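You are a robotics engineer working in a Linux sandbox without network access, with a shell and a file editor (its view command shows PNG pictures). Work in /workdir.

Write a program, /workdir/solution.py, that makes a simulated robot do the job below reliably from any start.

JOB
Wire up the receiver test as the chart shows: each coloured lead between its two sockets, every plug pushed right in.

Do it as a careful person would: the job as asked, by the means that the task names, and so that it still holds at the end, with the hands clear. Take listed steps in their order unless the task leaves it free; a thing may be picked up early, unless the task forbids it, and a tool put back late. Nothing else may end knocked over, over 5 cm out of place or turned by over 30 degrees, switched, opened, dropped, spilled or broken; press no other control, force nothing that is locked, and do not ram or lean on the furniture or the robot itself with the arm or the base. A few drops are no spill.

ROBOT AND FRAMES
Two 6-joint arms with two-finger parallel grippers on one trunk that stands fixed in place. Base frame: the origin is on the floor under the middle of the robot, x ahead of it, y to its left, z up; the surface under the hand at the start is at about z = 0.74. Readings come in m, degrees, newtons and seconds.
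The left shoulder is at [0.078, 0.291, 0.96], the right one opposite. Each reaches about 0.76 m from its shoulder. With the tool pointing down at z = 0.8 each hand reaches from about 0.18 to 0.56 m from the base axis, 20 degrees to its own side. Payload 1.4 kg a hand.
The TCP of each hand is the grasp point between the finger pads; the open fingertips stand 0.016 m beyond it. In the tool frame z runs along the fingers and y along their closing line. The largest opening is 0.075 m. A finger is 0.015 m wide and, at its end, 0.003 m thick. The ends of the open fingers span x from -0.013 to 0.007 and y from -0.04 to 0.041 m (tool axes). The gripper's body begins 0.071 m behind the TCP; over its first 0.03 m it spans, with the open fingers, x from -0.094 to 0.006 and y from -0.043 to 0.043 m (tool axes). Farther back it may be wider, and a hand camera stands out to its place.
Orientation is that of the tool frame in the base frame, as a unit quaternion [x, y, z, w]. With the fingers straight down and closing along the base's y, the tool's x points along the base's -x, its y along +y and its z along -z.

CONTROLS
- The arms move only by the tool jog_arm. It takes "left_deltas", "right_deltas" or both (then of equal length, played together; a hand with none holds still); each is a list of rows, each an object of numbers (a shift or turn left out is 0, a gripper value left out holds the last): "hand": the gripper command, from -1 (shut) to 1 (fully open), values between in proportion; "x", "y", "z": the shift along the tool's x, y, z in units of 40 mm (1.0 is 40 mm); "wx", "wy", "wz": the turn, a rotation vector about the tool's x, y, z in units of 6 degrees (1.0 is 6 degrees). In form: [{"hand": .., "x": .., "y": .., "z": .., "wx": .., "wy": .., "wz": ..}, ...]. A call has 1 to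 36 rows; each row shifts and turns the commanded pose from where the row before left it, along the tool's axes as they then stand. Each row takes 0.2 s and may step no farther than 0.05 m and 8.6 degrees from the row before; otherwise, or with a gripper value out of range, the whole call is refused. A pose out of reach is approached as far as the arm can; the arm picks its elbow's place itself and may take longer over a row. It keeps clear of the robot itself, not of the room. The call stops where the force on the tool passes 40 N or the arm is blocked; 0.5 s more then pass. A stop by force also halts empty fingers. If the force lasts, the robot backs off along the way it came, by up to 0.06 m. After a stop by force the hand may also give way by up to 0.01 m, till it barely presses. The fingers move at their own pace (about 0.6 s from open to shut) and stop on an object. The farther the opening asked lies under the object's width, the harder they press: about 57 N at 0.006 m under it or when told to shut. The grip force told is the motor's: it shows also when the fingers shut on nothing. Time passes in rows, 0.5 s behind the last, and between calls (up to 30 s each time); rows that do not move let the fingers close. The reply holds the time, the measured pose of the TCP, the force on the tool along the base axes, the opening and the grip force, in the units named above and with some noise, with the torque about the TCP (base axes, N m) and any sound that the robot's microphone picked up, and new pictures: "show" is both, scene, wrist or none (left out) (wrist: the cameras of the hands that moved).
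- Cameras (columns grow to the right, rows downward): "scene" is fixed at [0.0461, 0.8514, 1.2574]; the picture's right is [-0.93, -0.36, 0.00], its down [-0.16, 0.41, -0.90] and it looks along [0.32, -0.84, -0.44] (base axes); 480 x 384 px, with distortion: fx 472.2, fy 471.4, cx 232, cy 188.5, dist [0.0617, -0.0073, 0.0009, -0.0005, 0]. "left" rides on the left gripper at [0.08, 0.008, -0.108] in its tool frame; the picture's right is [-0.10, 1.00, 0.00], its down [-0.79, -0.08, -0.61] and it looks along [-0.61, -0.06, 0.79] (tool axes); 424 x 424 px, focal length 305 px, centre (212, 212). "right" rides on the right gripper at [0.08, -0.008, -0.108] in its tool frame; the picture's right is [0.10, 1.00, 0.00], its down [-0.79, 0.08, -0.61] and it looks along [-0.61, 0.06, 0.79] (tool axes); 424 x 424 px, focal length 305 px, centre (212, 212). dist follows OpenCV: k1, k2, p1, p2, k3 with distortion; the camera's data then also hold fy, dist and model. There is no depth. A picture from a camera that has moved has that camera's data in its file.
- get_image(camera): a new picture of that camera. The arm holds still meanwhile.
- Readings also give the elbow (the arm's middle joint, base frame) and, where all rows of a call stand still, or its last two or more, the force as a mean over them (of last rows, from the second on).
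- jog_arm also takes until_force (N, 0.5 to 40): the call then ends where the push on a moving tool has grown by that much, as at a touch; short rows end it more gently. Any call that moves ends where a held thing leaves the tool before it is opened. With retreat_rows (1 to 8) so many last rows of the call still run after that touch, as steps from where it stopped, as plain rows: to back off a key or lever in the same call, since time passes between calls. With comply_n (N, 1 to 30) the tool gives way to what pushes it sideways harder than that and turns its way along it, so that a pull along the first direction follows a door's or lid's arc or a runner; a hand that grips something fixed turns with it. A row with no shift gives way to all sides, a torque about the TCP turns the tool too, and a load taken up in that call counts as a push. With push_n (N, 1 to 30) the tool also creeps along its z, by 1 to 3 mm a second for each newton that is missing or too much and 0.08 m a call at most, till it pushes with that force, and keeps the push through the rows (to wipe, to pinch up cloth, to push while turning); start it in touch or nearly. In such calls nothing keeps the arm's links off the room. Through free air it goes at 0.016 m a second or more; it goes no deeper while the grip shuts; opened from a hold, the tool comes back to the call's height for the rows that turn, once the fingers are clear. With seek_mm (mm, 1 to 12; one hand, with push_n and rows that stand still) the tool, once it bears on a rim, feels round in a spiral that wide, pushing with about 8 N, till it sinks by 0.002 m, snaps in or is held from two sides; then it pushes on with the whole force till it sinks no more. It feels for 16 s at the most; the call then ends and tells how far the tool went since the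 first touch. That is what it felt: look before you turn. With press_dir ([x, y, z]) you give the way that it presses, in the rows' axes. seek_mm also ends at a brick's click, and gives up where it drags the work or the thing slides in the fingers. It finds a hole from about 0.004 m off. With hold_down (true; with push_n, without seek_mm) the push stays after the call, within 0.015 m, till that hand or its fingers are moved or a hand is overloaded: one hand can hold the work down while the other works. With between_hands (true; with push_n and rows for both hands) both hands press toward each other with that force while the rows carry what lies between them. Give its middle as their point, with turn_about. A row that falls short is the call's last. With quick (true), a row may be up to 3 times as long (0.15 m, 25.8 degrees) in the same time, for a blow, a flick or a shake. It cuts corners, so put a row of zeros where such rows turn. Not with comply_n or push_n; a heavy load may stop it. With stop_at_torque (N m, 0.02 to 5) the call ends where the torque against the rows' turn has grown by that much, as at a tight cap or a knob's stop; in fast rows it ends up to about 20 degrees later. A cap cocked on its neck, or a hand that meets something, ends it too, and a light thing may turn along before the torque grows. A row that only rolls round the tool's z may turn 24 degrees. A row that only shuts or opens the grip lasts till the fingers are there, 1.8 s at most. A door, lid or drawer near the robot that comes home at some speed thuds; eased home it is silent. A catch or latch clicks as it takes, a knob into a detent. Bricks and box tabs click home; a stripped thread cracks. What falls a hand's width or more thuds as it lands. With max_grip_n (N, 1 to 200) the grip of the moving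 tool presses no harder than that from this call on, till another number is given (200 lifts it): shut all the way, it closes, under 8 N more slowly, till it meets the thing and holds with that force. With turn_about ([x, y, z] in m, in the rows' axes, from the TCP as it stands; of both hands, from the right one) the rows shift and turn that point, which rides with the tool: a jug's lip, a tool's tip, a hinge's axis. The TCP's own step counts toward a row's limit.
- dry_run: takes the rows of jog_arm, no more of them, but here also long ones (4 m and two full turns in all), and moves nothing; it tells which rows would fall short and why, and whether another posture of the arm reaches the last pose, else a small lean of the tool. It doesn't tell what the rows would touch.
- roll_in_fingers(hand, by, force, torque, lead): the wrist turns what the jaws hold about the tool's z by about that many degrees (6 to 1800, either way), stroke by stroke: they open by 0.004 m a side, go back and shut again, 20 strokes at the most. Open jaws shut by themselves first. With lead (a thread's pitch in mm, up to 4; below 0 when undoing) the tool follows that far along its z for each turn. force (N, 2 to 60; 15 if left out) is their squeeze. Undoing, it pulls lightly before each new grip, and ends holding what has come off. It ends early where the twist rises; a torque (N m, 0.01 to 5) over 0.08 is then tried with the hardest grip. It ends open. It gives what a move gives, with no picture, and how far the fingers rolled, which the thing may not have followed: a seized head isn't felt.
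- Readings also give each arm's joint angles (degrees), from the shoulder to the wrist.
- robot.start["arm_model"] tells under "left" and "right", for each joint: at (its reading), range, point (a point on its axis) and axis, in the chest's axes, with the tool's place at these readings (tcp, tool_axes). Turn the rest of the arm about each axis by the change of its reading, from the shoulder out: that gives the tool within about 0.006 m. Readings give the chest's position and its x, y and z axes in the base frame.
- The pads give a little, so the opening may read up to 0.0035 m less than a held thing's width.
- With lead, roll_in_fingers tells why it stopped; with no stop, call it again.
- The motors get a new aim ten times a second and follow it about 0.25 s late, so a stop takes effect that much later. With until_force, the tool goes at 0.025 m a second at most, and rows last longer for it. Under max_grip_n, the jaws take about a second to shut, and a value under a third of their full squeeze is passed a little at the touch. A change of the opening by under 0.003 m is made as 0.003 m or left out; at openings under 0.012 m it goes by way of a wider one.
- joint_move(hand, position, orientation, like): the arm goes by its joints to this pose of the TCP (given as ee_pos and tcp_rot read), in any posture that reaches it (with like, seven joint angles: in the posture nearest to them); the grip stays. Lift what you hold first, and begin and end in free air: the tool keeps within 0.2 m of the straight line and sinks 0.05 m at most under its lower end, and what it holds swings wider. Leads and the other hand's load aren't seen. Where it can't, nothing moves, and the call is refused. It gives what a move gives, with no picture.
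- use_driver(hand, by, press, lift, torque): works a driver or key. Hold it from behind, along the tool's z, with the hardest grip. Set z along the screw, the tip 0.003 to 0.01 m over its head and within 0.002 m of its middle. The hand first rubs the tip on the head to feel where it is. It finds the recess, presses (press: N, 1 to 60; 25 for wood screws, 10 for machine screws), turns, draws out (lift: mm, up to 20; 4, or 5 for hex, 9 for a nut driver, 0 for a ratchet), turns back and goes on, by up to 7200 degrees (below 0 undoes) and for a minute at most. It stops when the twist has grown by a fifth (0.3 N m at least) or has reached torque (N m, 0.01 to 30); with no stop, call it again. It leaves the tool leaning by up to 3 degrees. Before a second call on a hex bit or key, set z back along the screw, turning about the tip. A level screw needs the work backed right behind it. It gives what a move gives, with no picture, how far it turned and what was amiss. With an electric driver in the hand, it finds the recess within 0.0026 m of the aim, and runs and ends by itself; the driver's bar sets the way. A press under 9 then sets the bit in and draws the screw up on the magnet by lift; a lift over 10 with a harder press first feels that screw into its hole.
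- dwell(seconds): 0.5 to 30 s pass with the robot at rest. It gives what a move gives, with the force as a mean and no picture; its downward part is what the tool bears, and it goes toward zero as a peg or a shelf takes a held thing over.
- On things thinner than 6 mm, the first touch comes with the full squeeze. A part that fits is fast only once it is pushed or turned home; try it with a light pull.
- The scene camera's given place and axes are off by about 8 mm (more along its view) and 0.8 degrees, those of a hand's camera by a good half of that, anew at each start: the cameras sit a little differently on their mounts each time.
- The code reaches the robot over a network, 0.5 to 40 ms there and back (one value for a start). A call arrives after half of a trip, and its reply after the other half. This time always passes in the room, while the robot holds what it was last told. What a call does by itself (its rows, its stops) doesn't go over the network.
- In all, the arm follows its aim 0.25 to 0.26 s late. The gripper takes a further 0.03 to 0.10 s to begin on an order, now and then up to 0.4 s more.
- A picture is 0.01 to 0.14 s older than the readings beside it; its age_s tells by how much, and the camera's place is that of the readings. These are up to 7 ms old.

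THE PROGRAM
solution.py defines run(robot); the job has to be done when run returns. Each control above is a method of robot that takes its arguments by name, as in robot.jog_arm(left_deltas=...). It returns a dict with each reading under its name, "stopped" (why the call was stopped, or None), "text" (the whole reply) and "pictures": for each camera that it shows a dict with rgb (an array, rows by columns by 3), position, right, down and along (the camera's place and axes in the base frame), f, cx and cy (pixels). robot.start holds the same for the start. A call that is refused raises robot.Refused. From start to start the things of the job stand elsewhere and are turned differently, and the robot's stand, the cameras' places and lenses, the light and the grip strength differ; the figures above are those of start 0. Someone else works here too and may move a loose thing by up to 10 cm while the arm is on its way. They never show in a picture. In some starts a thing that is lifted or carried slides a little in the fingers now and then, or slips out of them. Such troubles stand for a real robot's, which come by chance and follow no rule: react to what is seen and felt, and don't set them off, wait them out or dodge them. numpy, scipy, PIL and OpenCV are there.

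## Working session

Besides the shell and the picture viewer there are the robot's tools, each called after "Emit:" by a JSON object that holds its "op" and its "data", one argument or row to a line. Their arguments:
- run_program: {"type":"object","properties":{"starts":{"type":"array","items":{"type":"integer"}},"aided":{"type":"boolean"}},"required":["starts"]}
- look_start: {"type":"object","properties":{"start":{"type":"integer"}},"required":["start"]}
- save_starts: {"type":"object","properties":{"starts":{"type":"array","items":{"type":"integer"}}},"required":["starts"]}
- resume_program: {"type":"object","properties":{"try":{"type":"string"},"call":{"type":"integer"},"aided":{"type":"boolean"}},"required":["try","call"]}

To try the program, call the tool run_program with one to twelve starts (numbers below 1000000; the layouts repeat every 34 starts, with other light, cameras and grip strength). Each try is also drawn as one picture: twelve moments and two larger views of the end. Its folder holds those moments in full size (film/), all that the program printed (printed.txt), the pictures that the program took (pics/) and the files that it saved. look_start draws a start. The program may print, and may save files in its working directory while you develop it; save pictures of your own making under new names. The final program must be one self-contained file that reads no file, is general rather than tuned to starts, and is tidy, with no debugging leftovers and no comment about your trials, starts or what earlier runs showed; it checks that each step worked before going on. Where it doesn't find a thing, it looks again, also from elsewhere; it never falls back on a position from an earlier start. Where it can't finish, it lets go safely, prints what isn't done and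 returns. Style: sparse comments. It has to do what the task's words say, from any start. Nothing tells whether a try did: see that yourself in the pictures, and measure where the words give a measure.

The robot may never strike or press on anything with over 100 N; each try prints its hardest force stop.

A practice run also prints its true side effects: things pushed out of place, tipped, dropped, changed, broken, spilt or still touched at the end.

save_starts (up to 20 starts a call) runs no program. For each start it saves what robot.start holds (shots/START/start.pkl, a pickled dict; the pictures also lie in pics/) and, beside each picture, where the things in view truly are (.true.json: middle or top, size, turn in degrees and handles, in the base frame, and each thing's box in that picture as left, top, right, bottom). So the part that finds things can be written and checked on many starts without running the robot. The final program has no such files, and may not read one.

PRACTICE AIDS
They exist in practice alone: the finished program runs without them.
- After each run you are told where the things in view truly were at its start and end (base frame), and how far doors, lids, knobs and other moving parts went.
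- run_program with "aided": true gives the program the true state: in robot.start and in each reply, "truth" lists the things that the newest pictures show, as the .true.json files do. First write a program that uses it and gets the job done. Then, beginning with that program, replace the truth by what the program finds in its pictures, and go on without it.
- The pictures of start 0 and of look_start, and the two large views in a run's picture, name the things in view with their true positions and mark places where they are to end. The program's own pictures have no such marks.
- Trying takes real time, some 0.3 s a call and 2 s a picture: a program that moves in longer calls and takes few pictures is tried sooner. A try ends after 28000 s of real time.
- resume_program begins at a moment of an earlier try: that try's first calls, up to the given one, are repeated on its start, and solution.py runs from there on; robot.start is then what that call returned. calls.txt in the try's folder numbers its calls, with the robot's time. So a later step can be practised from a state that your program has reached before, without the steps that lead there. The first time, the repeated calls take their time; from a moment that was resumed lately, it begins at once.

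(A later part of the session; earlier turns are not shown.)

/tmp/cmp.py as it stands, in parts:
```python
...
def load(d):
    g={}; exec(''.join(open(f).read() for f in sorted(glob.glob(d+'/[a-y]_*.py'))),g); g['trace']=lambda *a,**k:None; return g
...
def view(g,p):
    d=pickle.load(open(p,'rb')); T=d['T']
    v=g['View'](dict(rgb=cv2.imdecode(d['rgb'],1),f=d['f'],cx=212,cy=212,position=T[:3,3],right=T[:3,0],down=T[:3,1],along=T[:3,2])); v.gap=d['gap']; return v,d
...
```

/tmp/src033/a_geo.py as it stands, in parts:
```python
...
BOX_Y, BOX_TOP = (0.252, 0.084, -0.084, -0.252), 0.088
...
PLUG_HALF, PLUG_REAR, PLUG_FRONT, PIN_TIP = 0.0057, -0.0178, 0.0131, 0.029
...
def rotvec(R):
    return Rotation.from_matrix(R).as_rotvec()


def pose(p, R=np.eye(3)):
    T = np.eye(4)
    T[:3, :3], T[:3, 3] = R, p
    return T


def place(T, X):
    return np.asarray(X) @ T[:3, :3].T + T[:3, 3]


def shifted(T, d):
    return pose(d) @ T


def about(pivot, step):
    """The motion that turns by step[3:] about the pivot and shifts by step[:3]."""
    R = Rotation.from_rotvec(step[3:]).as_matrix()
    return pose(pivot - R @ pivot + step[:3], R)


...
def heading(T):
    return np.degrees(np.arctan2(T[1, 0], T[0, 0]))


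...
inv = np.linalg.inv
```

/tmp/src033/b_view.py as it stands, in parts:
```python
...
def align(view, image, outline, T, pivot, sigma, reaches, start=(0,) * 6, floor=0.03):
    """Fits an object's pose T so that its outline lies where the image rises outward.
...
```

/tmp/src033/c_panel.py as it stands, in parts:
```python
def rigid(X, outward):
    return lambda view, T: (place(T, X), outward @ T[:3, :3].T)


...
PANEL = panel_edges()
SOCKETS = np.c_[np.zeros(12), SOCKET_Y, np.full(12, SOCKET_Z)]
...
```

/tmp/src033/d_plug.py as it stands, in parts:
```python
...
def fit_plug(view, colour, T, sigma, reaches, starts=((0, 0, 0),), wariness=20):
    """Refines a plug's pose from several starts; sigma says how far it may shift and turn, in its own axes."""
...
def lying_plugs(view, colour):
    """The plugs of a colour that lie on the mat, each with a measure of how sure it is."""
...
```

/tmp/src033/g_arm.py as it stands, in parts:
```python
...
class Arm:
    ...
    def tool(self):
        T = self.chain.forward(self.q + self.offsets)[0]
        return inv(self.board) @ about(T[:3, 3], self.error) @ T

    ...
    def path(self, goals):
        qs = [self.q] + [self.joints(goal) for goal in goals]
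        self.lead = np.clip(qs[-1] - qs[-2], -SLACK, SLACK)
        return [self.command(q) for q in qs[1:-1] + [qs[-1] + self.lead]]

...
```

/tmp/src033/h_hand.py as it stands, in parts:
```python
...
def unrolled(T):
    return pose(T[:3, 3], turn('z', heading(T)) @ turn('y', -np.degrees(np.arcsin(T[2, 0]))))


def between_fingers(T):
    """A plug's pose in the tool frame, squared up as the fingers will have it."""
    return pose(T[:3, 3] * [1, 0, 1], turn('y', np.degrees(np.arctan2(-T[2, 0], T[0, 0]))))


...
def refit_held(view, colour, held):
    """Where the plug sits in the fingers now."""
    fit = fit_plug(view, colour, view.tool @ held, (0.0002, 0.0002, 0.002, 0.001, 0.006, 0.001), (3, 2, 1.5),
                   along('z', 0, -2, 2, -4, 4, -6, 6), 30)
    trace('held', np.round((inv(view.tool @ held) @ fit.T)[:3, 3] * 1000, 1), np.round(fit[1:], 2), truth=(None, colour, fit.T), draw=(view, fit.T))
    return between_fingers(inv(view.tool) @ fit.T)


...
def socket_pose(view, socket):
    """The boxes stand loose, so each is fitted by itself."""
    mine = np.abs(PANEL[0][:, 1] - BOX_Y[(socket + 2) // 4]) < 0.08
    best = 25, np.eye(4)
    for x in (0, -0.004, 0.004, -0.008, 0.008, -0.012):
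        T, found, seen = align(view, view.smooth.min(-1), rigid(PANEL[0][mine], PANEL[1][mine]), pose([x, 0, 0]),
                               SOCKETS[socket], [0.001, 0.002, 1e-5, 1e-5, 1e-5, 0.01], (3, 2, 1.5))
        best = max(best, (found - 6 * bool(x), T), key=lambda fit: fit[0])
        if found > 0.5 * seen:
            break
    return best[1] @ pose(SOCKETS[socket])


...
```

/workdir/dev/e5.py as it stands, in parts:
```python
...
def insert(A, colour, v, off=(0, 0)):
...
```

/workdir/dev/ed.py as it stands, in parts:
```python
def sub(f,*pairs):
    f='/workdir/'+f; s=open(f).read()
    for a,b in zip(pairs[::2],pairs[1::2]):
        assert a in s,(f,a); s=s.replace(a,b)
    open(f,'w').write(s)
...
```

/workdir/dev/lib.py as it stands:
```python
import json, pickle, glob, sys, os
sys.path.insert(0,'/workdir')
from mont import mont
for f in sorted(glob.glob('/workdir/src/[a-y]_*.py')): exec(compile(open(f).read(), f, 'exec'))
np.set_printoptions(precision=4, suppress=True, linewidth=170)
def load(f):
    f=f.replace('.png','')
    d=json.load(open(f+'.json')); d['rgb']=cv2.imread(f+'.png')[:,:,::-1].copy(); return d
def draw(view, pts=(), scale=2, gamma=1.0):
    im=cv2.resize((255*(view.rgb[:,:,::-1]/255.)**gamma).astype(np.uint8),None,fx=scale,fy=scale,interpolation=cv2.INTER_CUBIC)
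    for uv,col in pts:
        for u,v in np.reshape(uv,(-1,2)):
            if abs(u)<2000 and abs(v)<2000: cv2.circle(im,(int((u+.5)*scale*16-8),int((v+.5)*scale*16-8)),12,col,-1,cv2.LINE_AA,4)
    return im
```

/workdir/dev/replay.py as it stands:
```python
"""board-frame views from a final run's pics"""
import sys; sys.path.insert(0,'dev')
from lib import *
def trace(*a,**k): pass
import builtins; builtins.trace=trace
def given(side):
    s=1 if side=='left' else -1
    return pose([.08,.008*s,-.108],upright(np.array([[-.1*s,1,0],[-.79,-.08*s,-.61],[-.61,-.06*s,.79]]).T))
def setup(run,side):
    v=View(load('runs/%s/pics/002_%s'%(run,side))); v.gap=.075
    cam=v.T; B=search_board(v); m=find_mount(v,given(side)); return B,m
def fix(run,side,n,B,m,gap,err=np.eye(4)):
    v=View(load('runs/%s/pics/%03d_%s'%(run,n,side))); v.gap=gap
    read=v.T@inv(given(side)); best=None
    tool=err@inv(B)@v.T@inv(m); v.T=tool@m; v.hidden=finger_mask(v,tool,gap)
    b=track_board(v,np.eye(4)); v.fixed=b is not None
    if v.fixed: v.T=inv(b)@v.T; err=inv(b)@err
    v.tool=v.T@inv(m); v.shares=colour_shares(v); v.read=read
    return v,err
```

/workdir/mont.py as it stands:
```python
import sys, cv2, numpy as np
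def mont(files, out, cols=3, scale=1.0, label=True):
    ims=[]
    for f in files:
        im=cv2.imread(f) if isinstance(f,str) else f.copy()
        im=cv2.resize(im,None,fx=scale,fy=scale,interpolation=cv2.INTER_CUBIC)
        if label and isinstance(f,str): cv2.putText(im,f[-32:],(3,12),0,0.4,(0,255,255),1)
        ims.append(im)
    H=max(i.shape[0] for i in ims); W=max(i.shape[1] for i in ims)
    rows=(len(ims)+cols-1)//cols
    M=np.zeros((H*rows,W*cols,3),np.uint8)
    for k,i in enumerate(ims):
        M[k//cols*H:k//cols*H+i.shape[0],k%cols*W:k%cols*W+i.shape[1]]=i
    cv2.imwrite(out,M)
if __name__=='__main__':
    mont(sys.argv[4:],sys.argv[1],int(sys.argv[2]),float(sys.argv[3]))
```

View /workdir/v/a.png

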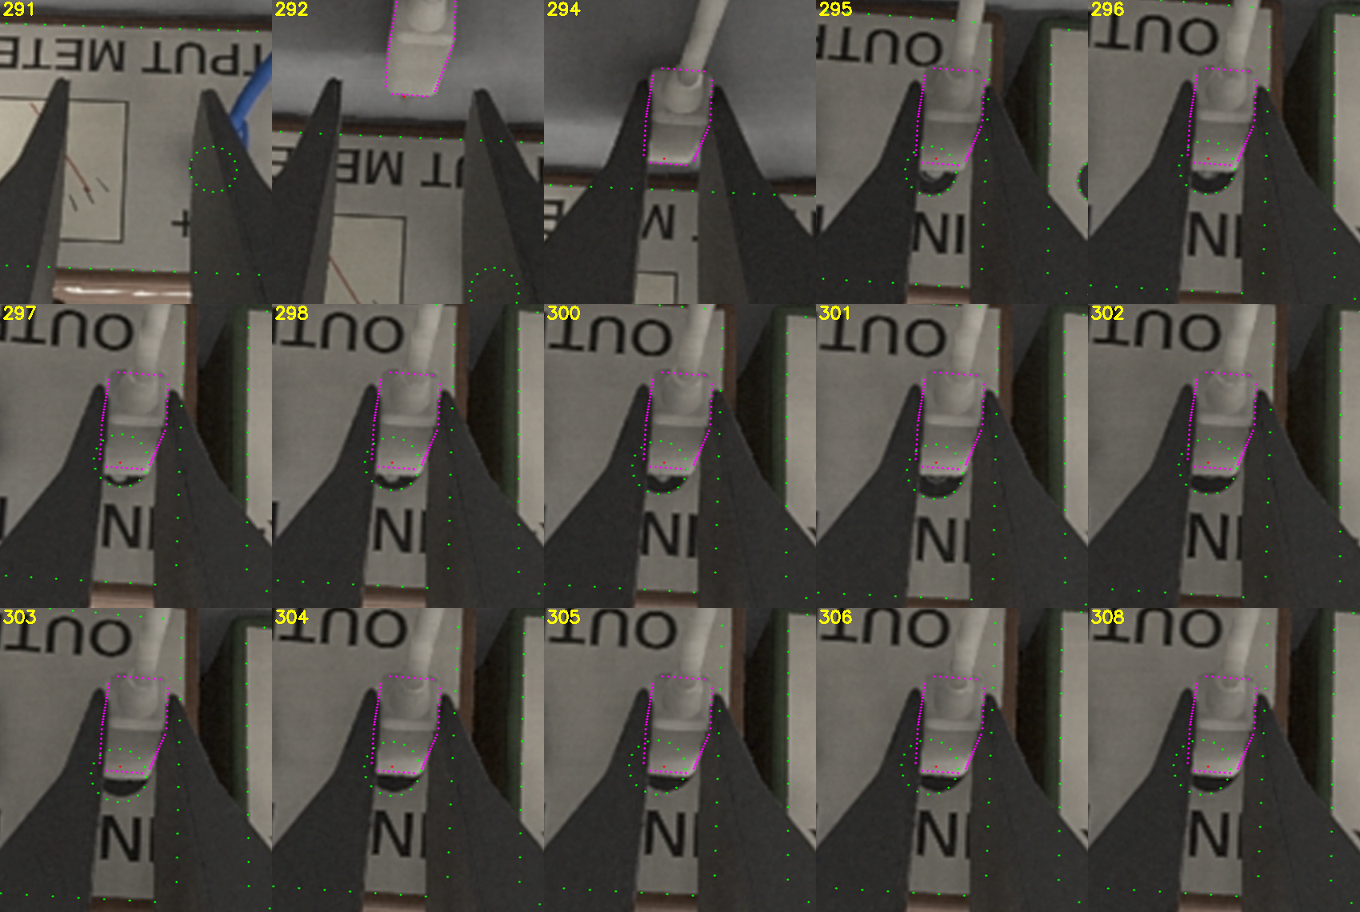

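```bash
cd /workdir; ls runs/033_start311/pics | sed -n 1,2000p | grep png | tr '\n' ' ' | cut -c1-6000; ls runs/033_start311
```

```text
000_left.png 000_right.png 000_scene.png 002_left.png 002_right.png 003_left.png 003_right.png 005_left.png 005_right.png 006_left.png 006_right.png 013_left.png 015_left.png 017_left.png 018_left.png 026_left.png 026_right.png 033_right.png 034_right.png 036_right.png 038_right.png 044_left.png 044_right.png 051_right.png 052_right.png 054_right.png 055_right.png 061_left.png 061_right.png 063_left.png 063_right.png 070_right.png 071_right.png 073_right.png 075_right.png 082_left.png 082_right.png 083_left.png 083_right.png 089_left.png 090_left.png 095_left.png 096_left.png 097_left.png 099_left.png 104_left.png 104_right.png 109_left.png 110_left.png 113_left.png 114_left.png 116_left.png 117_left.png 122_left.png 122_right.png 127_right.png 128_right.png 130_right.png 131_right.png 132_right.png 134_right.png 135_right.png 140_left.png 140_right.png 144_right.png 146_right.png 148_right.png 149_right.png 150_right.png 151_right.png 156_left.png 156_right.png 160_left.png 162_left.png 164_left.png 165_left.png 166_left.png 167_left.png 169_left.png 170_left.png 174_left.png 174_right.png 176_left.png 176_right.png 180_left.png 181_left.png 183_left.png 184_left.png 186_left.png 187_left.png 191_left.png 191_right.png 192_left.png 192_right.png 199_right.png 200_right.png 203_right.png 204_right.png 211_left.png 211_right.png 215_right.png 216_right.png 218_right.png 219_right.png 221_right.png 222_right.png 223_right.png 224_right.png 229_left.png 229_right.png 233_right.png 234_right.png 237_right.png 238_right.png 239_right.png 241_right.png 242_right.png 243_right.png 247_left.png 247_right.png 248_left.png 248_right.png 253_left.png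 254_left.png 257_left.png 258_left.png 259_left.png 260_left.png 261_left.png 263_left.png 264_left.png 265_left.png 269_left.png 269_right.png 273_left.png 275_left.png 277_left.png 278_left.png 279_left.png 280_left.png 281_left.png 282_left.png 287_left.png 287_right.png 291_right.png 292_right.png 294_right.png 295_right.png 296_right.png 297_right.png 298_right.png 300_right.png 301_right.png 302_right.png 303_right.png 304_right.png 305_right.png 306_right.png 308_right.png 310_right.png 314_left.png 314_right.png 315_left.png 315_right.png 316_left.png 316_right.png 317_left.png 317_right.png 322_right.png 323_left.png 323_right.png 327_right.png 328_left.png 328_right.png 329_left.png 329_right.png 330_left.png 330_right.png 331_left.png 331_right.png 336_right.png 337_left.png 337_right.png 338_left.png 338_right.png 339_left.png 339_right.png 340_left.png 340_right.png 346_right.png 347_left.png 347_right.png 348_left.png 348_right.png 349_left.png 349_right.png 351_left.png 351_right.png 355_right.png 356_left.png 356_right.png 357_left.png 357_right.png 358_left.png 358_right.png 359_left.png 359_right.png 363_right.png 365_left.png 365_right.png 366_left.png 366_right.png 367_left.png 367_right.png 368_left.png 368_right.png 372_right.png 373_left.png 373_right.png 374_left.png 374_right.png 375_left.png 375_right.png 376_left.png 376_right.png 383_right.png 384_left.png 384_right.png 385_left.png 385_right.png 386_left.png 386_right.png 387_left.png 387_right.png 391_right.png 392_left.png 392_right.png 393_left.png 393_right.png 394_left.png 394_right.png 395_left.png 395_right.png 400_right.png 401_left.png 401_right.png 402_left.png 402_right.png 403_left.png 403_right.png 404_left.png 404_right.png 408_right.png 409_left.png 409_right.png 410_left.png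 410_right.png 411_left.png 411_right.png 412_left.png 412_right.png 419_right.png 420_left.png 420_right.png 421_left.png 421_right.png 422_left.png 422_right.png 423_left.png 423_right.png 427_right.png 428_left.png 428_right.png 429_left.png 429_right.png 430_left.png 430_right.png 431_left.png 431_right.png 436_right.png 437_left.png 437_right.png 438_left.png 438_right.png 439_left.png 439_right.png 440_left.png 440_right.png 446_right.png 447_left.png 447_right.png 448_left.png 448_right.png 449_left.png 449_right.png 450_left.png 450_right.png 454_right.png 459_left.png 459_right.png 460_left.png 460_right.png 461_left.png 461_right.png 462_left.png 462_right.png 466_right.png 467_left.png 467_right.png 468_left.png 468_right.png 469_left.png 469_right.png 473_right.png 474_left.png 474_right.png 475_left.png 475_right.png 476_left.png 476_right.png 478_left.png 478_right.png 486_right.png 487_left.png 487_right.png 488_left.png 488_right.png 489_left.png 489_right.png 490_left.png 490_right.png 494_right.png 495_left.png 495_right.png 496_left.png 496_right.png 497_left.png 497_right.png 501_right.png 506_left.png 506_right.png 507_left.png 507_right.png 508_left.png 508_right.png 509_left.png 509_right.png 513_right.png 514_left.png 514_right.png 515_left.png 515_right.png 516_left.png 516_right.png 517_left.png 517_right.png 523_right.png 527_left.png 527_right.png 528_left.png 528_right.png 530_left.png 530_right.png 531_left.png 531_right.png 533_left.png 533_right.png 534_left.png 534_right.png 535_left.png 535_right.png 536_left.png 536_right.png 538_left.png 538_right.png 539_left.png 539_right.png 540_left.png 540_right.png 
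calls.txt
film
film.png
pics
printed.txt
solution.py
```

```bash
cd /workdir; cat runs/033_start311/pics/302_right.json; echo; python3 - <<'E'
import json,glob
for n in range(287,324):
    for f in glob.glob('/workdir/runs/033_start311/pics/%03d_*.json'%n):
        d=json.load(open(f)); print(n,f[-10:],{k:v for k,v in d.items() if k in('time','position','age_s')})
E
sed -n 325,385p runs/033_start311/calls.txt | tr '\n' ';'
```

```text
{"position": [0.2655, -0.2587, 0.8528], "right": [-0.0619, 0.9981, -0.0092], "down": [0.2128, 0.0222, 0.9768], "along": [0.9751, 0.0585, -0.2138], "f": 305.0, "cx": 212.0, "cy": 212.0, "age_s": 0.038}
287 _left.json {'position': [0.2476, 0.1093, 1.0257], 'age_s': 0.018}
287 right.json {'position': [0.2414, -0.2213, 1.0138], 'age_s': 0.037}
291 right.json {'position': [0.2232, -0.3123, 0.8598], 'age_s': 0.02}
292 right.json {'position': [0.2226, -0.3127, 0.8225], 'age_s': 0.034}
294 right.json {'position': [0.2219, -0.3104, 0.8057], 'age_s': 0.045}
295 right.json {'position': [0.2398, -0.2554, 0.8525], 'age_s': 0.02}
296 right.json {'position': [0.2591, -0.2596, 0.8516], 'age_s': 0.035}
297 right.json {'position': [0.2573, -0.2597, 0.855], 'age_s': 0.02}
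298 right.json {'position': [0.2571, -0.2601, 0.8522], 'age_s': 0.042}
300 right.json {'position': [0.2574, -0.2587, 0.8526], 'age_s': 0.04}
301 right.json {'position': [0.2607, -0.2606, 0.8475], 'age_s': 0.038}
302 right.json {'position': [0.2655, -0.2587, 0.8528], 'age_s': 0.038}
303 right.json {'position': [0.2608, -0.2621, 0.8579], 'age_s': 0.037}
304 right.json {'position': [0.2594, -0.259, 0.8474], 'age_s': 0.035}
305 right.json {'position': [0.2614, -0.2582, 0.8531], 'age_s': 0.024}
306 right.json {'position': [0.2622, -0.2594, 0.8469], 'age_s': 0.043}
308 right.json {'position': [0.2628, -0.2595, 0.8476], 'age_s': 0.044}
310 right.json {'position': [0.2181, -0.2947, 0.8467], 'age_s': 0.034}
314 right.json {'position': [0.2394, -0.2216, 1.0153], 'age_s': 0.044}
314 _left.json {'position': [0.2486, 0.1068, 1.0243], 'age_s': 0.024}
315 right.json {'position': [0.2294, -0.299, 1.0242], 'age_s': 0.022}
315 _left.json {'position': [0.237, 0.1828, 1.0317], 'age_s': 0.036}
316 right.json {'position': [0.2447, -0.1661, 0.9997], 'age_s': 0.03}
316 _left.json {'position': [0.2486, 0.051, 1.0028], 'age_s': 0.044}
317 _left.json {'position': [0.1969, 0.1503, 1.0446], 'age_s': 0.02}
317 right.json {'position': [0.191, -0.2671, 1.0331], 'age_s': 0.04}
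322 right.json {'position': [0.2829, -0.3647, 0.8873], 'age_s': 0.013}
323 _left.json {'position': [0.2484, 0.1085, 1.0215], 'age_s': 0.032}
323 right.json {'position': [0.2381, -0.2234, 1.0132], 'age_s': 0.018}
325 548.0 s dry_run;326 549.7 s jog_arm;327 551.5 s jog_arm;328 553.8 s jog_arm;329 556.9 s jog_arm;330 560.8 s jog_arm;331 564.9 s jog_arm;332 565.0 s dry_run;333 565.0 s dry_run;334 565.1 s dry_run;335 565.1 s dry_run;336 566.8 s jog_arm;337 568.8 s jog_arm;338 570.8 s jog_arm;339 573.5 s jog_arm;340 576.9 s jog_arm;341 580.6 s jog_arm;342 580.7 s dry_run;343 580.8 s dry_run;344 582.3 s jog_arm;345 584.1 s jog_arm;346 586.3 s jog_arm;347 589.1 s jog_arm;348 592.6 s jog_arm;349 596.5 s jog_arm;350 596.5 s dry_run;351 596.5 s dry_run;352 598.2 s jog_arm;353 600.0 s jog_arm;354 602.2 s jog_arm;355 605.0 s jog_arm;356 608.6 s jog_arm;357 612.8 s jog_arm;358 612.9 s dry_run;359 612.9 s dry_run;360 614.6 s jog_arm;361 616.3 s jog_arm;362 618.6 s jog_arm;363 621.4 s jog_arm;364 625.0 s jog_arm;365 629.1 s jog_arm;366 629.2 s dry_run;367 629.2 s dry_run;368 629.2 s dry_run;369 629.3 s dry_run;370 631.0 s jog_arm;371 632.8 s jog_arm;372 635.0 s jog_arm;373 637.9 s jog_arm;374 641.5 s jog_arm;375 645.7 s jog_arm;376 645.8 s dry_run;377 645.8 s dry_run;378 647.5 s jog_arm;379 649.5 s jog_arm;380 651.7 s jog_arm;381 654.6 s jog_arm;382 658.2 s jog_arm;383 662.4 s jog_arm;384 662.4 s dry_run;385 662.5 s dry_run;
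```

```bash
cd /workdir; head -3 runs/033_start311/calls.txt; python3 - <<'E'
L=[l.split() for l in open('/workdir/runs/033_start311/calls.txt')]
L=[l for l in L if l[0].isdigit()]
print(len(L), sum(l[3]!='dry_run' for l in L))
k=0;prev=0
for l in L:
    if l[3]!='dry_run':
        k+=1
        if 280<=k<=325: print(k,l[0],l[1],round(float(l[1])-prev,1),l[3:])
    prev=float(l[1])
E
```

```text
1 0.8 s jog_arm
2 2.3 s jog_arm
3 5.4 s jog_arm
488 386
280 344 582.3 1.5 ['jog_arm']
281 345 584.1 1.8 ['jog_arm']
282 346 586.3 2.2 ['jog_arm']
283 347 589.1 2.8 ['jog_arm']
284 348 592.6 3.5 ['jog_arm']
285 349 596.5 3.9 ['jog_arm']
286 352 598.2 1.7 ['jog_arm']
287 353 600.0 1.8 ['jog_arm']
288 354 602.2 2.2 ['jog_arm']
289 355 605.0 2.8 ['jog_arm']
290 356 608.6 3.6 ['jog_arm']
291 357 612.8 4.2 ['jog_arm']
292 360 614.6 1.7 ['jog_arm']
293 361 616.3 1.7 ['jog_arm']
294 362 618.6 2.3 ['jog_arm']
295 363 621.4 2.8 ['jog_arm']
296 364 625.0 3.6 ['jog_arm']
297 365 629.1 4.1 ['jog_arm']
298 370 631.0 1.7 ['jog_arm']
299 371 632.8 1.8 ['jog_arm']
300 372 635.0 2.2 ['jog_arm']
301 373 637.9 2.9 ['jog_arm']
302 374 641.5 3.6 ['jog_arm']
303 375 645.7 4.2 ['jog_arm']
304 378 647.5 1.7 ['jog_arm']
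305 379 649.5 2.0 ['jog_arm']
306 380 651.7 2.2 ['jog_arm']
307 381 654.6 2.9 ['jog_arm']
308 382 658.2 3.6 ['jog_arm']
309 383 662.4 4.2 ['jog_arm']
310 386 664.2 1.7 ['jog_arm']
311 387 666.0 1.8 ['jog_arm']
312 388 668.3 2.3 ['jog_arm']
313 389 671.2 2.9 ['jog_arm']
314 390 674.9 3.7 ['jog_arm']
315 391 679.3 4.4 ['jog_arm']
316 396 681.2 1.7 ['jog_arm']
317 397 682.9 1.7 ['jog_arm']
318 398 685.2 2.3 ['jog_arm']
319 399 688.1 2.9 ['jog_arm']
320 400 691.8 3.7 ['jog_arm']
321 401 695.9 4.1 ['jog_arm']
322 404 697.8 1.8 ['jog_arm']
323 405 698.8 1.0 ['jog_arm']
324 406 699.5 0.7 ['jog_arm']
325 407 700.9 1.4 ['jog_arm']
```

```bash
cd /workdir; python3 - <<'E'
L=[l.split() for l in open('/workdir/runs/033_start311/calls.txt')]
prev=0
for l in L:
    if 215<=int(l[0])<=290: print(l[0],l[1],round(float(l[1])-prev,1),l[3][:3],end=' | ')
    prev=float(l[1])
E
echo; tail -3 runs/033_start311/calls.txt; python3 dev/show.py 2>&1 | head -3; python3 mont.py v/b.png 3 1.2 runs/033_start311/pics/{302,303,306,308,310,314}_right.png
```

```text
215 330.2 0.0 dry | 216 332.0 1.8 jog | 217 333.1 1.1 jog | 218 334.1 1.0 jog | 219 334.9 0.8 jog | 220 335.8 0.9 jog | 221 337.8 2.0 jog | 222 340.2 2.4 jog | 223 342.9 2.7 jog | 224 345.5 2.6 jog | 225 348.2 2.7 jog | 226 350.9 2.7 jog | 227 356.3 5.4 jog | 228 357.1 0.8 jog | 229 358.0 0.9 jog | 230 359.2 1.2 jog | 231 360.9 1.7 jog | 232 363.6 2.7 jog | 233 363.7 0.1 dry | 234 363.7 0.0 dry | 235 365.3 1.6 jog | 236 366.4 1.1 jog | 237 367.4 1.0 jog | 238 368.4 1.0 jog | 239 371.6 3.2 jog | 240 374.1 2.5 jog | 241 376.7 2.6 jog | 242 379.4 2.7 jog | 243 384.3 4.9 jog | 244 385.0 0.7 jog | 245 386.0 1.0 jog | 246 387.3 1.3 jog | 247 388.9 1.6 jog | 248 391.5 2.6 jog | 249 391.6 0.1 dry | 250 391.6 0.0 dry | 251 393.0 1.4 jog | 252 394.1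 1.1 jog | 253 395.1 1.0 jog | 254 396.1 1.0 jog | 255 398.3 2.2 jog | 256 400.8 2.5 jog | 257 403.4 2.6 jog | 258 406.1 2.7 jog | 259 408.7 2.6 jog | 260 411.3 2.6 jog | 261 416.8 5.5 jog | 262 419.6 2.8 jog | 263 422.2 2.6 jog | 264 426.4 4.2 jog | 265 429.2 2.8 jog | 266 432.0 2.8 jog | 267 434.4 2.4 jog | 268 436.4 2.0 jog | 269 437.2 0.8 jog | 270 438.3 1.1 jog | 271 439.7 1.4 jog | 272 441.5 1.8 jog | 273 443.9 2.4 jog | 274 446.8 2.9 jog | 275 450.7 3.9 jog | 276 455.0 4.3 jog | 277 455.0 0.0 dry | 278 455.1 0.1 dry | 279 456.8 1.7 jog | 280 458.7 1.9 jog | 281 461.9 3.2 jog | 282 461.9 0.0 dry | 283 461.9 0.0 dry | 284 463.6 1.7 jog | 285 465.4 1.8 jog | 286 467.9 2.5 jog | 287 471.0 3.1 jog | 288 475.0 4.0 jog | 289 479.6 4.6 jog | 290 479.7 0.1 dry | 
486 849.0 s jog_arm
487 853.2 s jog_arm
488 854.0 s jog_arm
Traceback (most recent call last):
  File "/workdir/dev/show.py", line 16, in <module>
    run=glob.glob('/workdir/runs/'+sys.argv[1])[0]; out=sys.argv[2]; cols=int(sys.argv[3]); sc=float(sys.argv[4])
```

View /workdir/v/b.png

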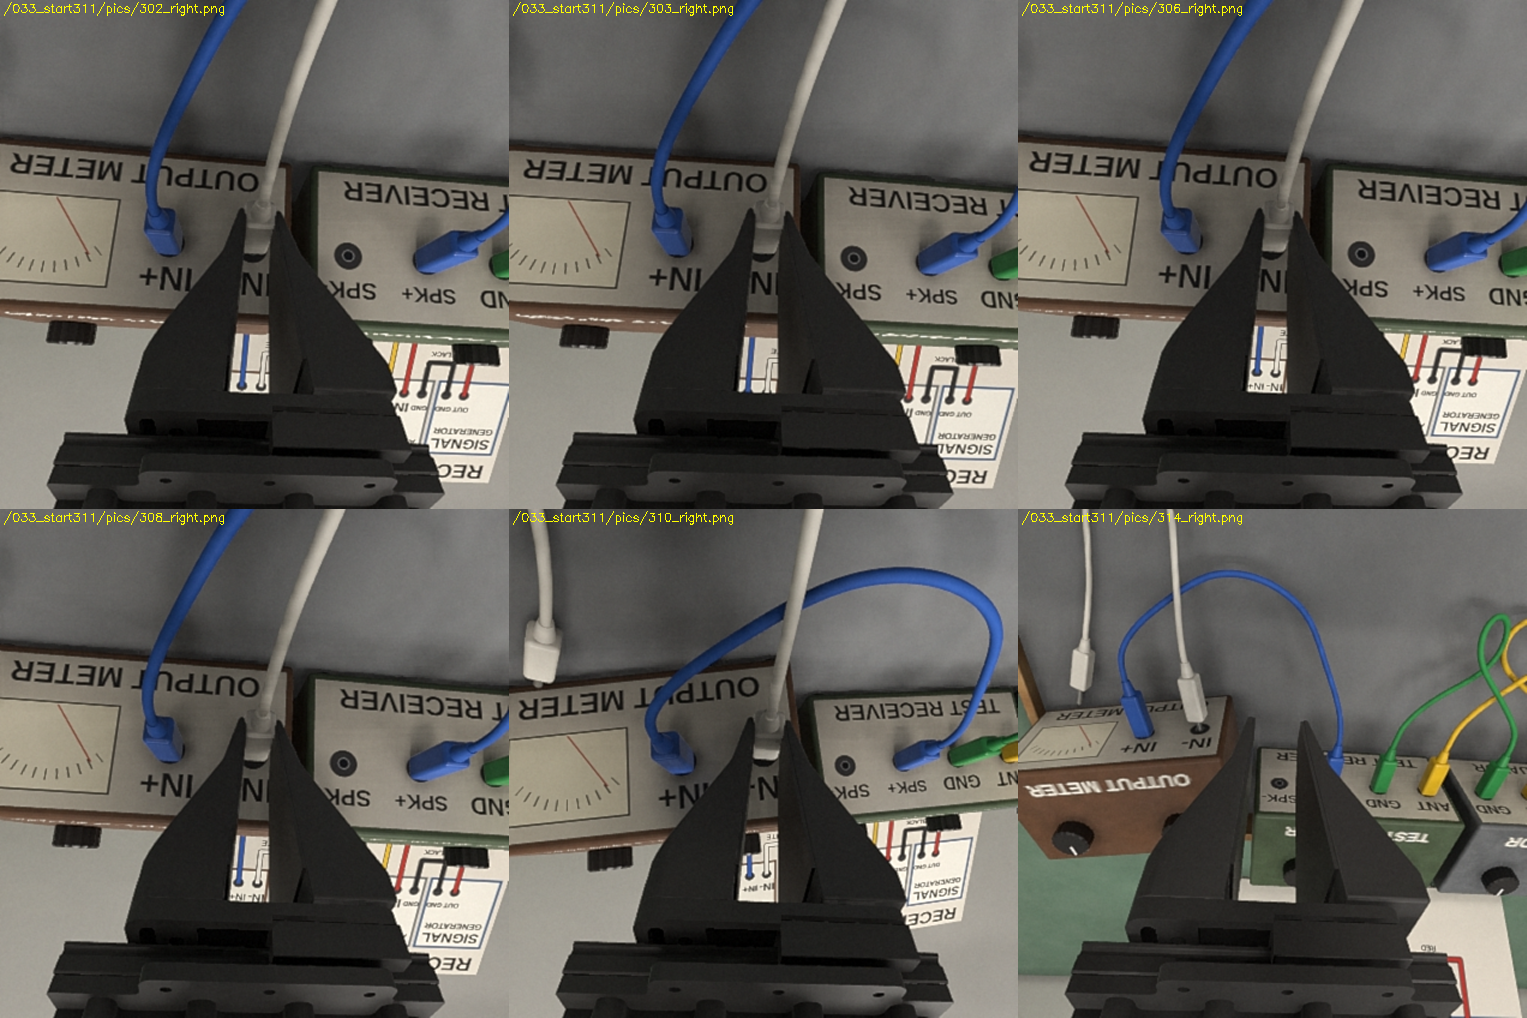

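```bash
cd /workdir; cat > /tmp/r2.py <<'E'
import sys; sys.path.insert(0,'/workdir/dev')
from replay import *
run='033_start311'; B,m=setup(run,'right'); err=np.eye(4)
for n in (287,291,292,294,295,296,297,298,300,301,302,303,304,305,306,308):
    v,err=fix(run,'right',n,B,m,.011 if n>292 else .028,err)
    if n==287: L=lying_plugs(v,'white'); T=max([p for p in L if abs(p[1][1,3]+.256)<.01],key=lambda p:p[0])[1]; continue
    if n<294: T=unrolled(fit_plug(v,'white',T,(0.0002, 0.003, 0.003, 0.003, 0.005, 0.1), (6, 4, 3, 2, 1.5)).T); continue
    if n==294: held=between_fingers(inv(v.tool)@T); continue
    if n==295: held=refit_held(v,'white',held)
    hole=socket_pose(v,10); P=inv(hole)@v.tool@held; tip=place(P,[PIN_TIP,0,0])
    mine = np.abs(PANEL[0][:, 1] - BOX_Y[3]) < 0.08
    fits=[]
    for x in (0,-.004,.004,-.008):
        for yaw in (0,2.5,5,-2.5):
            T_,f,s=align(v,v.smooth.min(-1),rigid(PANEL[0][mine],PANEL[1][mine]),about(SOCKETS[10],np.r_[x,0,0,0,0,np.radians(yaw)]),SOCKETS[10],[0.001, 0.002, 1e-5, 1e-5, 1e-5, 0.01],(3,2,1.5))
            fits.append((round(f),s,x,yaw,np.round((place(T_,SOCKETS[10])-SOCKETS[10])*1000,1).tolist(),round(heading(T_),1)))
    print(n,'tip',np.round(tip*1000,1),'rot',np.round(np.degrees(rotvec(P[:3,:3])),1),fits[0],max(fits))
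    if n in(296,297,298,300,303,304,306):
        sight=place(hole,tip)-v.T[:3,3]; slide=-0.7*np.clip(tip[0],-.002,.004)*sight/sight[0]
        held=shifted(held,slide@v.tool[:3,:3]*[1,0,1])
E
python3 /tmp/r2.py; cat src/c_panel.py | sed -n 1,129p
```

```text
295 tip [-17.    0.3   2.8] rot [-0.2  0.4 -0.7] (61, 72, 0, 0, [-0.1, 0.2, 0.0], np.float64(-0.0)) (61, 72, 0, 0, [-0.1, 0.2, 0.0], np.float64(-0.0))
296 tip [-1.6 -0.2 -0.1] rot [0.3 0.6 0.3] (52, 68, 0, 0, [0.0, 0.4, 0.0], np.float64(-0.1)) (52, 68, 0, 0, [0.0, 0.4, 0.0], np.float64(-0.1))
297 tip [-2.  -0.8  2.9] rot [-0.1  0.6  0.1] (54, 70, 0, 0, [0.0, 0.4, 0.0], np.float64(-0.0)) (54, 70, 0, 0, [0.0, 0.4, 0.0], np.float64(-0.0))
298 tip [-0.4 -0.6  1.6] rot [0.4 0.2 0.2] (52, 69, 0, 0, [0.1, 0.4, 0.0], np.float64(-0.1)) (52, 69, 0, 0, [0.1, 0.4, 0.0], np.float64(-0.1))
300 tip [-0.1  0.5  0.5] rot [0.2 0.5 0.2] (53, 67, 0, 0, [-0.0, 0.4, 0.0], np.float64(-0.1)) (53, 67, 0, 0, [-0.0, 0.4, 0.0], np.float64(-0.1))
301 tip [ 4.  -0.  -1.6] rot [ 0.7 -0.5  0.4] (52, 67, 0, 0, [0.0, 0.3, 0.0], np.float64(-0.1)) (52, 67, 0, 0, [0.0, 0.3, 0.0], np.float64(-0.1))
302 tip [ 8.  -0.1 -1.6] rot [-0.2  1.7 -0.1] (53, 68, 0, 0, [-0.0, 0.5, 0.0], np.float64(-0.0)) (53, 68, 0, 0, [-0.0, 0.5, 0.0], np.float64(-0.0))
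303 tip [ 3.1  0.3 -1.6] rot [0.1 3.8 1. ] (23, 65, 0, 0, [-0.1, -0.1, -0.0], np.float64(-0.0)) (54, 68, -0.008, 2.5, [-5.6, 0.2, 0.0], np.float64(3.0))
304 tip [1.7 0.  0.8] rot [-0.5 -0.1  0.5] (28, 68, 0, 0, [-0.2, -0.0, -0.0], np.float64(0.0)) (53, 69, -0.004, 2.5, [-4.3, 0.2, 0.0], np.float64(2.6))
305 tip [2.3 1.3 0.9] rot [0.  1.6 0.3] (29, 66, 0, 0, [-0.2, 0.6, -0.0], np.float64(0.1)) (48, 67, -0.004, 2.5, [-3.7, 1.7, 0.0], np.float64(2.2))
306 tip [2.1 0.9 1. ] rot [-0.  -0.5  0.7] (27, 66, 0, 0, [-0.2, 0.9, -0.0], np.float64(0.0)) (43, 66, -0.004, 2.5, [-3.7, 0.8, 0.0], np.float64(2.3))
308 tip [0.8 0.8 1.3] rot [-0.1 -0.3  0.7] (28, 66, 0, 0, [-0.2, 0.9, -0.0], np.float64(0.0)) (43, 66, -0.004, 2.5, [-3.7, 0.5, 0.0], np.float64(2.3))


def rigid(X, outward):
    return lambda view, T: (place(T, X), outward @ T[:3, :3].T)


def panel_edges():
    X, normals = [], []
    for y, a in itertools.product(SOCKET_Y, np.arange(16) * np.pi / 8):
        n = np.array([0, np.cos(a), np.sin(a)])
        X.append([0, y, SOCKET_Z] + SOCKET_RADIUS * n)
        normals.append(n)
    for y, side in itertools.product(BOX_Y, (-1, 1)):
        X += [[0, y + t, 0.0449 + side * 0.0382] for t in np.linspace(-0.07, 0.07, 24)]
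        X += [[0, y + side * 0.0751, z] for z in np.linspace(0.012, 0.078, 12)]
        normals += [[0, 0, -side]] * 24 + [[0, -side, 0]] * 12
    normals = np.array(normals, float)
    return np.array(X, float), np.stack([np.cross(normals, [1, 0, 0]), normals], 1)


PANEL = panel_edges()
SOCKETS = np.c_[np.zeros(12), SOCKET_Y, np.full(12, SOCKET_Z)]


def round_spots(view, smallest, largest):
    """Middles of the dark round spots in a picture."""
    grey = view.log.mean(-1)
    dark = (grey < cv2.morphologyEx(grey, cv2.MORPH_CLOSE, np.ones((largest, largest))) - 0.35).astype(np.uint8)
    spots = []
    for contour in cv2.findContours(dark, cv2.RETR_LIST, cv2.CHAIN_APPROX_NONE)[0]:
        if len(contour) >= 2 * smallest and cv2.contourArea(contour, True) < 0:
            middle, (a, b), _ = cv2.fitEllipse(contour)
            oval = np.pi * a * b / 4
            if smallest < a and b < min(largest, 2 * a) and abs(cv2.contourArea(contour) - oval) < 0.06 * oval:
                spots.append(middle)
    return np.array(spots).reshape(-1, 2)


def boxes_in_order(view, board):
    for k, y in enumerate(BOX_Y):
        top, face = (view.project(place(board, [[x, y + t, z] for t in np.linspace(-0.06, 0.06, 13)]))
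                     for x, z in ((0.004, BOX_TOP), (0, 0.036)))
        seen = view.sees(top) & view.sees(face)
        if seen.sum() > 4:
            r, g, b = np.median(view.lookup(view.log, top[seen]) - view.lookup(view.log, face[seen]), 0)
            if np.linalg.norm(BOX_TINTS - [r - g, b - g], axis=1).argmin() != k:
                return False
    return True


def search_board(view):
    """The board's pose from a picture alone, or None."""
    spots = round_spots(view, 6, 27)
    guesses = []
    for (a, b), yaw in itertools.product(itertools.permutations(spots, 2), (-9, -3, 3, 9)):
        R = turn('z', yaw)
        rays = np.c_[(np.array([a, b]) - view.centre) / view.f, [1, 1]] @ view.T[:3, :3].T @ R
        rays /= rays[:, :1]
        span = rays[0] - rays[1]
        if span[1] < 4 * abs(span[2]):
            continue
        lean = R @ turn('x', np.degrees(np.arctan2(span[2], span[1])))
        for i, j in itertools.combinations(range(12), 2):
            p = view.T[:3, 3] + R @ rays[0] * (SOCKET_Y[i] - SOCKET_Y[j]) / np.linalg.norm(span) - lean @ SOCKETS[i]
            if abs(p[2] - MAT_HEIGHT) < 0.06:
                uv = view.project(place(pose(p, lean), SOCKETS))
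                miss = np.linalg.norm(uv[view.sees(uv, 8), None] - spots, axis=2).min(1)
                guesses.append(((1.5 * np.exp(-(miss / 4) ** 2) - 0.5).sum(), pose(p, lean)))
    for _, T in sorted(guesses, key=lambda g: -g[0])[:30]:
        T, found, seen = align(view, view.smooth.min(-1), rigid(*PANEL), T, T[:3, 3], [0.02] * 3 + [0.08] * 3,
                               (5, 4, 3, 2, 1.5))
        if found > max(100, 0.75 * seen) and boxes_in_order(view, T):
            return T
    return None


def track_board(view, guess):
    """The board's pose near a guess, or None."""
    image, fits = view.smooth.min(-1), []
    X, outward = rigid(*PANEL)(view, guess)
    near = view.sees(view.project(X), -10)
    if near.sum() < 40:
        return None
    pivot = X[near].mean(0)
    scale = (pivot - view.T[:3, 3]) @ view.T[:3, 2] / view.f
    for depth, roll in itertools.product((0, -0.008, 0.008), (0, -0.03, 0.03)):
        start = np.r_[depth * view.T[:3, 2], roll * view.T[:3, 2]]
        shift = best_shift(view, image, *view.edges(place(about(pivot, start), X[near]), outward[near]), 24)
        start[:3] += view.T[:3, :2] @ shift * scale
        T, found, seen = align(view, image, rigid(*PANEL), guess, pivot, [0.008] * 3 + [0.03] * 3,
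                               (6, 4, 3, 2, 1.5), start)
        fits.append((T, found, seen))
        if found > 0.7 * seen:
            break
    T, found, seen = max(fits, key=lambda fit: fit[1])
    return T if found > max(40, 0.4 * seen) else None


def finger_edges(gap):
    X, outward = [], []
    for side in (-1, 1):
        corners = (FINGER + [0, gap / 2, 0]) * [1, side, 1]
        for a, b, n in zip(corners, corners[1:], (9, 8, 3, 2, 12, 12)):
            X += [a + (b - a) * t for t in (np.arange(n) + 0.7) / (n + 0.4)]
            outward += [[unit(b - a), side * np.cross(unit(b - a), [-0.5, 0, 0.86])]] * n
    return np.array(X), np.array(outward)


def find_mount(view, given):
    """The camera's true pose on the tool, from the outlines of the fingers; or None."""
    view.T, image, (X, outward) = given, view.smooth.mean(-1), finger_edges(view.gap)
    fits = []
    for depth in np.arange(-0.016, 0.017, 0.004):
        shift = best_shift(view, image, *view.edges(X + depth * given[:3, 2], outward), 44)
        start = np.r_[given[:3, :3] @ np.r_[shift / view.f * 0.13, depth], 0, 0, 0]
        fits.append(align(view, image, rigid(X, outward), np.eye(4), given[:3, 3], [0.01] * 3 + [0.008] * 3,
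                          (6, 4, 3, 2, 1.5), start, floor=0.1))
    T, found, seen = max(fits, key=lambda fit: fit[1])
    return inv(T) @ given if found > 0.7 * seen else None


def finger_mask(view, tool, gap):
    mask = np.zeros_like(view.hidden)
    outline = np.r_[FINGER, [[0.007, 0.036, -0.06], [-0.046, 0.036, -0.06]]] + [0, gap / 2, 0]
    for side in (-1, 1):
        uv = view.project(place(tool, outline * [1, side, 1]))
        cv2.fillPoly(mask, [np.round(uv).astype(np.int32)], 1)
        mask[int(uv[0, 1]) - 10:] = 1
    return cv2.dilate(mask, np.ones((5, 5)))
```

```bash
cd /workdir; python3 - <<'E'
import glob,re
import numpy as np
rows=[]
for f in sorted(glob.glob('runs/0[23]*/log.txt')):
    if int(f[5:8])<24: continue
    L=open(f).read().split('\n'); seq=[]
    for l in L:
        w=l.split()
        if len(w)<3: continue
        if w[2] in('SEAT','AGAIN','STEP','END'):
            if seq: rows.append((f,seq))
            seq=[w[2]+' '+w[3]] if w[2] in('SEAT','AGAIN') else []
        elif seq and w[2]=='tip':
            m=re.findall(r'\[([^\]]*)\]',l); t=[float(x) for x in m[0].split()]; r=[float(x) for x in m[2].split()]
            seq.append('%.1f'%t[0])
        elif seq and w[2]=='push': seq.append('P')
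        elif seq and w[2]=='WEAK': seq.append('W')
        elif seq and w[2]=='TEXT' and 'snap' in l: seq.append('SNAP')
        elif seq and w[2]=='STOPPED': seq.append('stop')
        elif seq and w[2]=='SETBACK': seq.append('SETBACK')
print(len(rows))
n=0
for f,s in rows:
    if s.count('P')>1 or (s.count('P')==1 and s[-1]!='SNAP' and s[-2:]!=['stop','SNAP'] and s[-2:]!=['SNAP','stop']):
        print(f[5:-8],' '.join(s)); n+=1
print(n)
import collections
print(collections.Counter(sum(x[0] in '-0123456789' for x in s[:s.index('P')]) for f,s in rows if 'P' in s and s[0].startswith('SEAT')))
E
```

```text
464
026_start72 SEAT black -2.5 -0.8 0.9 -0.4 5.1 P 11.9 P SNAP
028_start104 SEAT green -2.6 5.8 P 8.3 P 8.9 P SNAP
028_start106 AGAIN 0 14.3 P 18.8 P 19.2 P 18.6
028_start106 AGAIN 0 19.5 P 17.3 P 19.7 P 19.6
028_start106 SEAT red -0.2 -0.1 3.0 P 13.0 P 14.0 P SNAP
028_start110 SEAT yellow 3.3 P stop -8.6 9.4 P 13.9 P 15.6 P SNAP
029_start112 SEAT black -2.6 4.6 P 10.5 P SNAP
029_start112 SEAT white 2.3 P 9.2 P stop SNAP
031_start154 SEAT blue -2.0 -0.5 -0.2 -0.0 4.9 P 11.1 P 11.5 P 13.1
032_start166 SEAT white 2.4 P 9.2 P SNAP
032_start195 SEAT black -2.0 -0.6 -0.1 4.2 P 10.9 P 12.6 P SNAP
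11
Counter({1: 211, 2: 130, 3: 36, 4: 13, 5: 4, 6: 1})
```

```bash
cd /workdir; cat dev/ed.py; cat build.py; cat > /tmp/e1.py <<'E'
import sys; sys.path.insert(0,'/workdir/dev')
from ed import *
sub('h_hand.py', '''    for x in (0, -0.004, 0.004, -0.008, 0.008, -0.012):
        T, found, seen = align(view, view.smooth.min(-1), rigid(PANEL[0][mine], PANEL[1][mine]), pose([x, 0, 0]),
                               SOCKETS[socket], [0.001, 0.002, 1e-5, 1e-5, 1e-5, 0.01], (3, 2, 1.5))
        best = max(best, (found - 6 * bool(x), T), key=lambda fit: fit[0])
        if found > 0.5 * seen:
''', '''    for yaw, x in itertools.product((0, 0.04, -0.04, 0.08, -0.08), (0, -0.004, 0.004, -0.008, 0.008, -0.012)):
        guess = about(SOCKETS[socket], [x, 0, 0, 0, 0, yaw])
        T, found, seen = align(view, view.smooth.min(-1), rigid(PANEL[0][mine], PANEL[1][mine]), guess,
                               SOCKETS[socket], [0.001, 0.002, 1e-5, 1e-5, 1e-5, 0.01], (3, 2, 1.5))
        best = max(best, (found - 6 * bool(x) - 4 * bool(yaw), T), key=lambda fit: fit[0])
        if found > 0.5 * seen:
''')
E
head -5 dev/lib.py; sed -n 1,84p src/b_view.py
```

```text
def sub(f,*pairs):
    f='/workdir/'+f; s=open(f).read()
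    for a,b in zip(pairs[::2],pairs[1::2]):
        assert a in s,(f,a); s=s.replace(a,b)
    open(f,'w').write(s)
def between(f,a,b,new):
    f='/workdir/'+f; s=open(f).read(); i=s.index(a); j=s.index(b,i+1) if b else len(s); open(f,'w').write(s[:i]+new+s[j:])
import sys, glob, re, os
s=''.join(open(f).read() for f in sorted(glob.glob('/workdir/src/[a-y]_*.py')))
if sys.argv[1]=='final':
    s=''.join(l for l in s.splitlines(True) if not l.lstrip().startswith('trace('))
else:
    res=repr(open(sys.argv[2],'rb').read()) if len(sys.argv)>2 else 'None'
    s+='\nMAX_STEPS = %s\nRESUME = %s\n'%(sys.argv[1],res)+'DROPS = %s\nWEAK = %s\n'%(os.environ.get('DROPS',0),os.environ.get('WEAK',0))+open('/workdir/dev/trace.py').read()
compile(s,'solution.py','exec'); open('/workdir/solution.py','w').write(s)
import json, pickle, glob, sys, os
sys.path.insert(0,'/workdir')
from mont import mont
for f in sorted(glob.glob('/workdir/src/[a-y]_*.py')): exec(compile(open(f).read(), f, 'exec'))
np.set_printoptions(precision=4, suppress=True, linewidth=170)


class View:
    """A wrist picture; T is the camera's pose, in the base frame until it is fixed on the board."""

    def __init__(self, picture):
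        self.rgb = np.asarray(picture['rgb'])[..., :3]
        self.smooth = cv2.GaussianBlur(self.rgb.astype(np.float32), (0, 0), 0.7) + 10
        self.log = np.log(self.smooth)
        self.f, self.centre = picture['f'], np.array([picture['cx'], picture['cy']]) - 0.5
        self.size = np.array(self.rgb.shape[1::-1])
        self.T = pose(picture['position'], upright(np.array([picture[k] for k in ('right', 'down', 'along')]).T))
        self.hidden = np.zeros(self.rgb.shape[:2], np.uint8)

    def seen_from(self, frame):
        other = copy.copy(self)
        other.T = inv(frame) @ self.T
        return other

    def project(self, X):
        c = (np.asarray(X) - self.T[:3, 3]) @ self.T[:3, :3]
        return c[..., :2] / np.maximum(c[..., 2:], 1e-3) * self.f + self.centre

    def on_plane(self, uv, axis, level):
        uv = np.asarray(uv, float)
        rays = np.concatenate([(uv - self.centre) / self.f, np.ones_like(uv[..., :1])], -1) @ self.T[:3, :3].T
        reach = (level - self.T[axis, 3]) / (rays[..., axis:axis + 1] + 1e-12)
        return self.T[:3, 3] + rays * np.where(reach > 0, reach, 100)

    def lookup(self, image, uv):
        u, v = np.moveaxis(np.clip(np.round(uv), 0, self.size - 1).astype(int), -1, 0)
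        return image[v, u]

    def sees(self, uv, margin=2):
        return ((uv >= margin) & (uv <= self.size - 1 - margin)).all(-1) & (self.lookup(self.hidden, uv) == 0)

    def edges(self, X, outward):
        """Picture points and normals of outline points; outward holds each one's tangent and outer side."""
        uv = self.project(X)
        t, o = (self.project(X + 1e-4 * outward[:, k]) - uv for k in (0, 1))
        n = unit(t[:, ::-1] * [1, -1] + 1e-12)
        return uv, n * np.sign((n * o).sum(1))[:, None]


def best_shift(view, image, uv, n, reach, cap=0.1):
    """The shift in pixels that lays an outline on the picture's edges."""
    gy, gx = np.gradient(np.log(cv2.GaussianBlur(image, (0, 0), 1.0)))
    steps = np.arange(-reach, reach + 1, 2)
    shifts = np.stack(np.meshgrid(steps, steps), -1).reshape(-1, 2)
    at = uv + shifts[:, None]
    rise = view.lookup(gx, at) * n[:, 0] + view.lookup(gy, at) * n[:, 1]
    score = (np.clip(rise, -cap / 2, cap) * view.sees(at)).sum(1)
    return shifts[np.argmax(score * (1 - 0.15 * (shifts ** 2).sum(1) / reach ** 2))]


def align(view, image, outline, T, pivot, sigma, reaches, start=(0,) * 6, floor=0.03):
    """Fits an object's pose T so that its outline lies where the image rises outward.

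    Returns the pose, how many outline points found their edge, and how many were in sight.
    """
    step, firmness = np.r_[start, 0.0], 1 / np.square(np.r_[sigma, 0.1])
    for reach in reaches:
        offsets = np.arange(-reach - 0.5, reach + 0.51, 0.25)
        moved = about(pivot, step[:6]) @ T
        X, outward = outline(view, moved)
        uv, n = view.edges(X, outward)
        seen = view.sees(uv, reach + 1)
        X, uv, n = X[seen], uv[seen], n[seen]
        at = uv[:, None] + n[:, None] * offsets[:, None]
        profile = map_coordinates(image, [at[..., 1], at[..., 0]], order=3, mode='nearest', prefilter=False)
        rise = 4 * np.gradient(profile, axis=1) / profile.mean(1, keepdims=True)
        peak = (rise * (1 - 0.3 * (reach > 2) * (offsets / reach) ** 2)).argmax(1)
        good = (peak > 0) & (peak < len(offsets) - 1) & (rise.max(1) > floor)
        local, target, n = place(inv(moved), X[good]), (uv + n * offsets[peak][:, None])[good], n[good]
        for _ in range(3):
            X = place(about(pivot, step[:6]) @ T, local)
            c = (X - view.T[:3, 3]) @ view.T[:3, :3]
            g = np.c_[n, -(n * c[:, :2]).sum(1) / c[:, 2]] * (view.f / c[:, 2:]) @ view.T[:3, :3].T
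            J = np.c_[g, np.cross(X - pivot - step[:3], g), np.ones(len(X))]
            miss = ((target - view.project(X)) * n).sum(1) - step[6]
            weight = 1 / (1 + (3.5 * miss / reach) ** 2) ** 2
            H, b = np.diag(firmness) + J.T @ (J * weight[:, None]), J.T @ (weight * miss) - step * firmness
            step = step + np.linalg.solve(H, b)
    return about(pivot, step[:6]) @ T, int((np.abs(miss) < 0.7).sum()), int(seen.sum())
```

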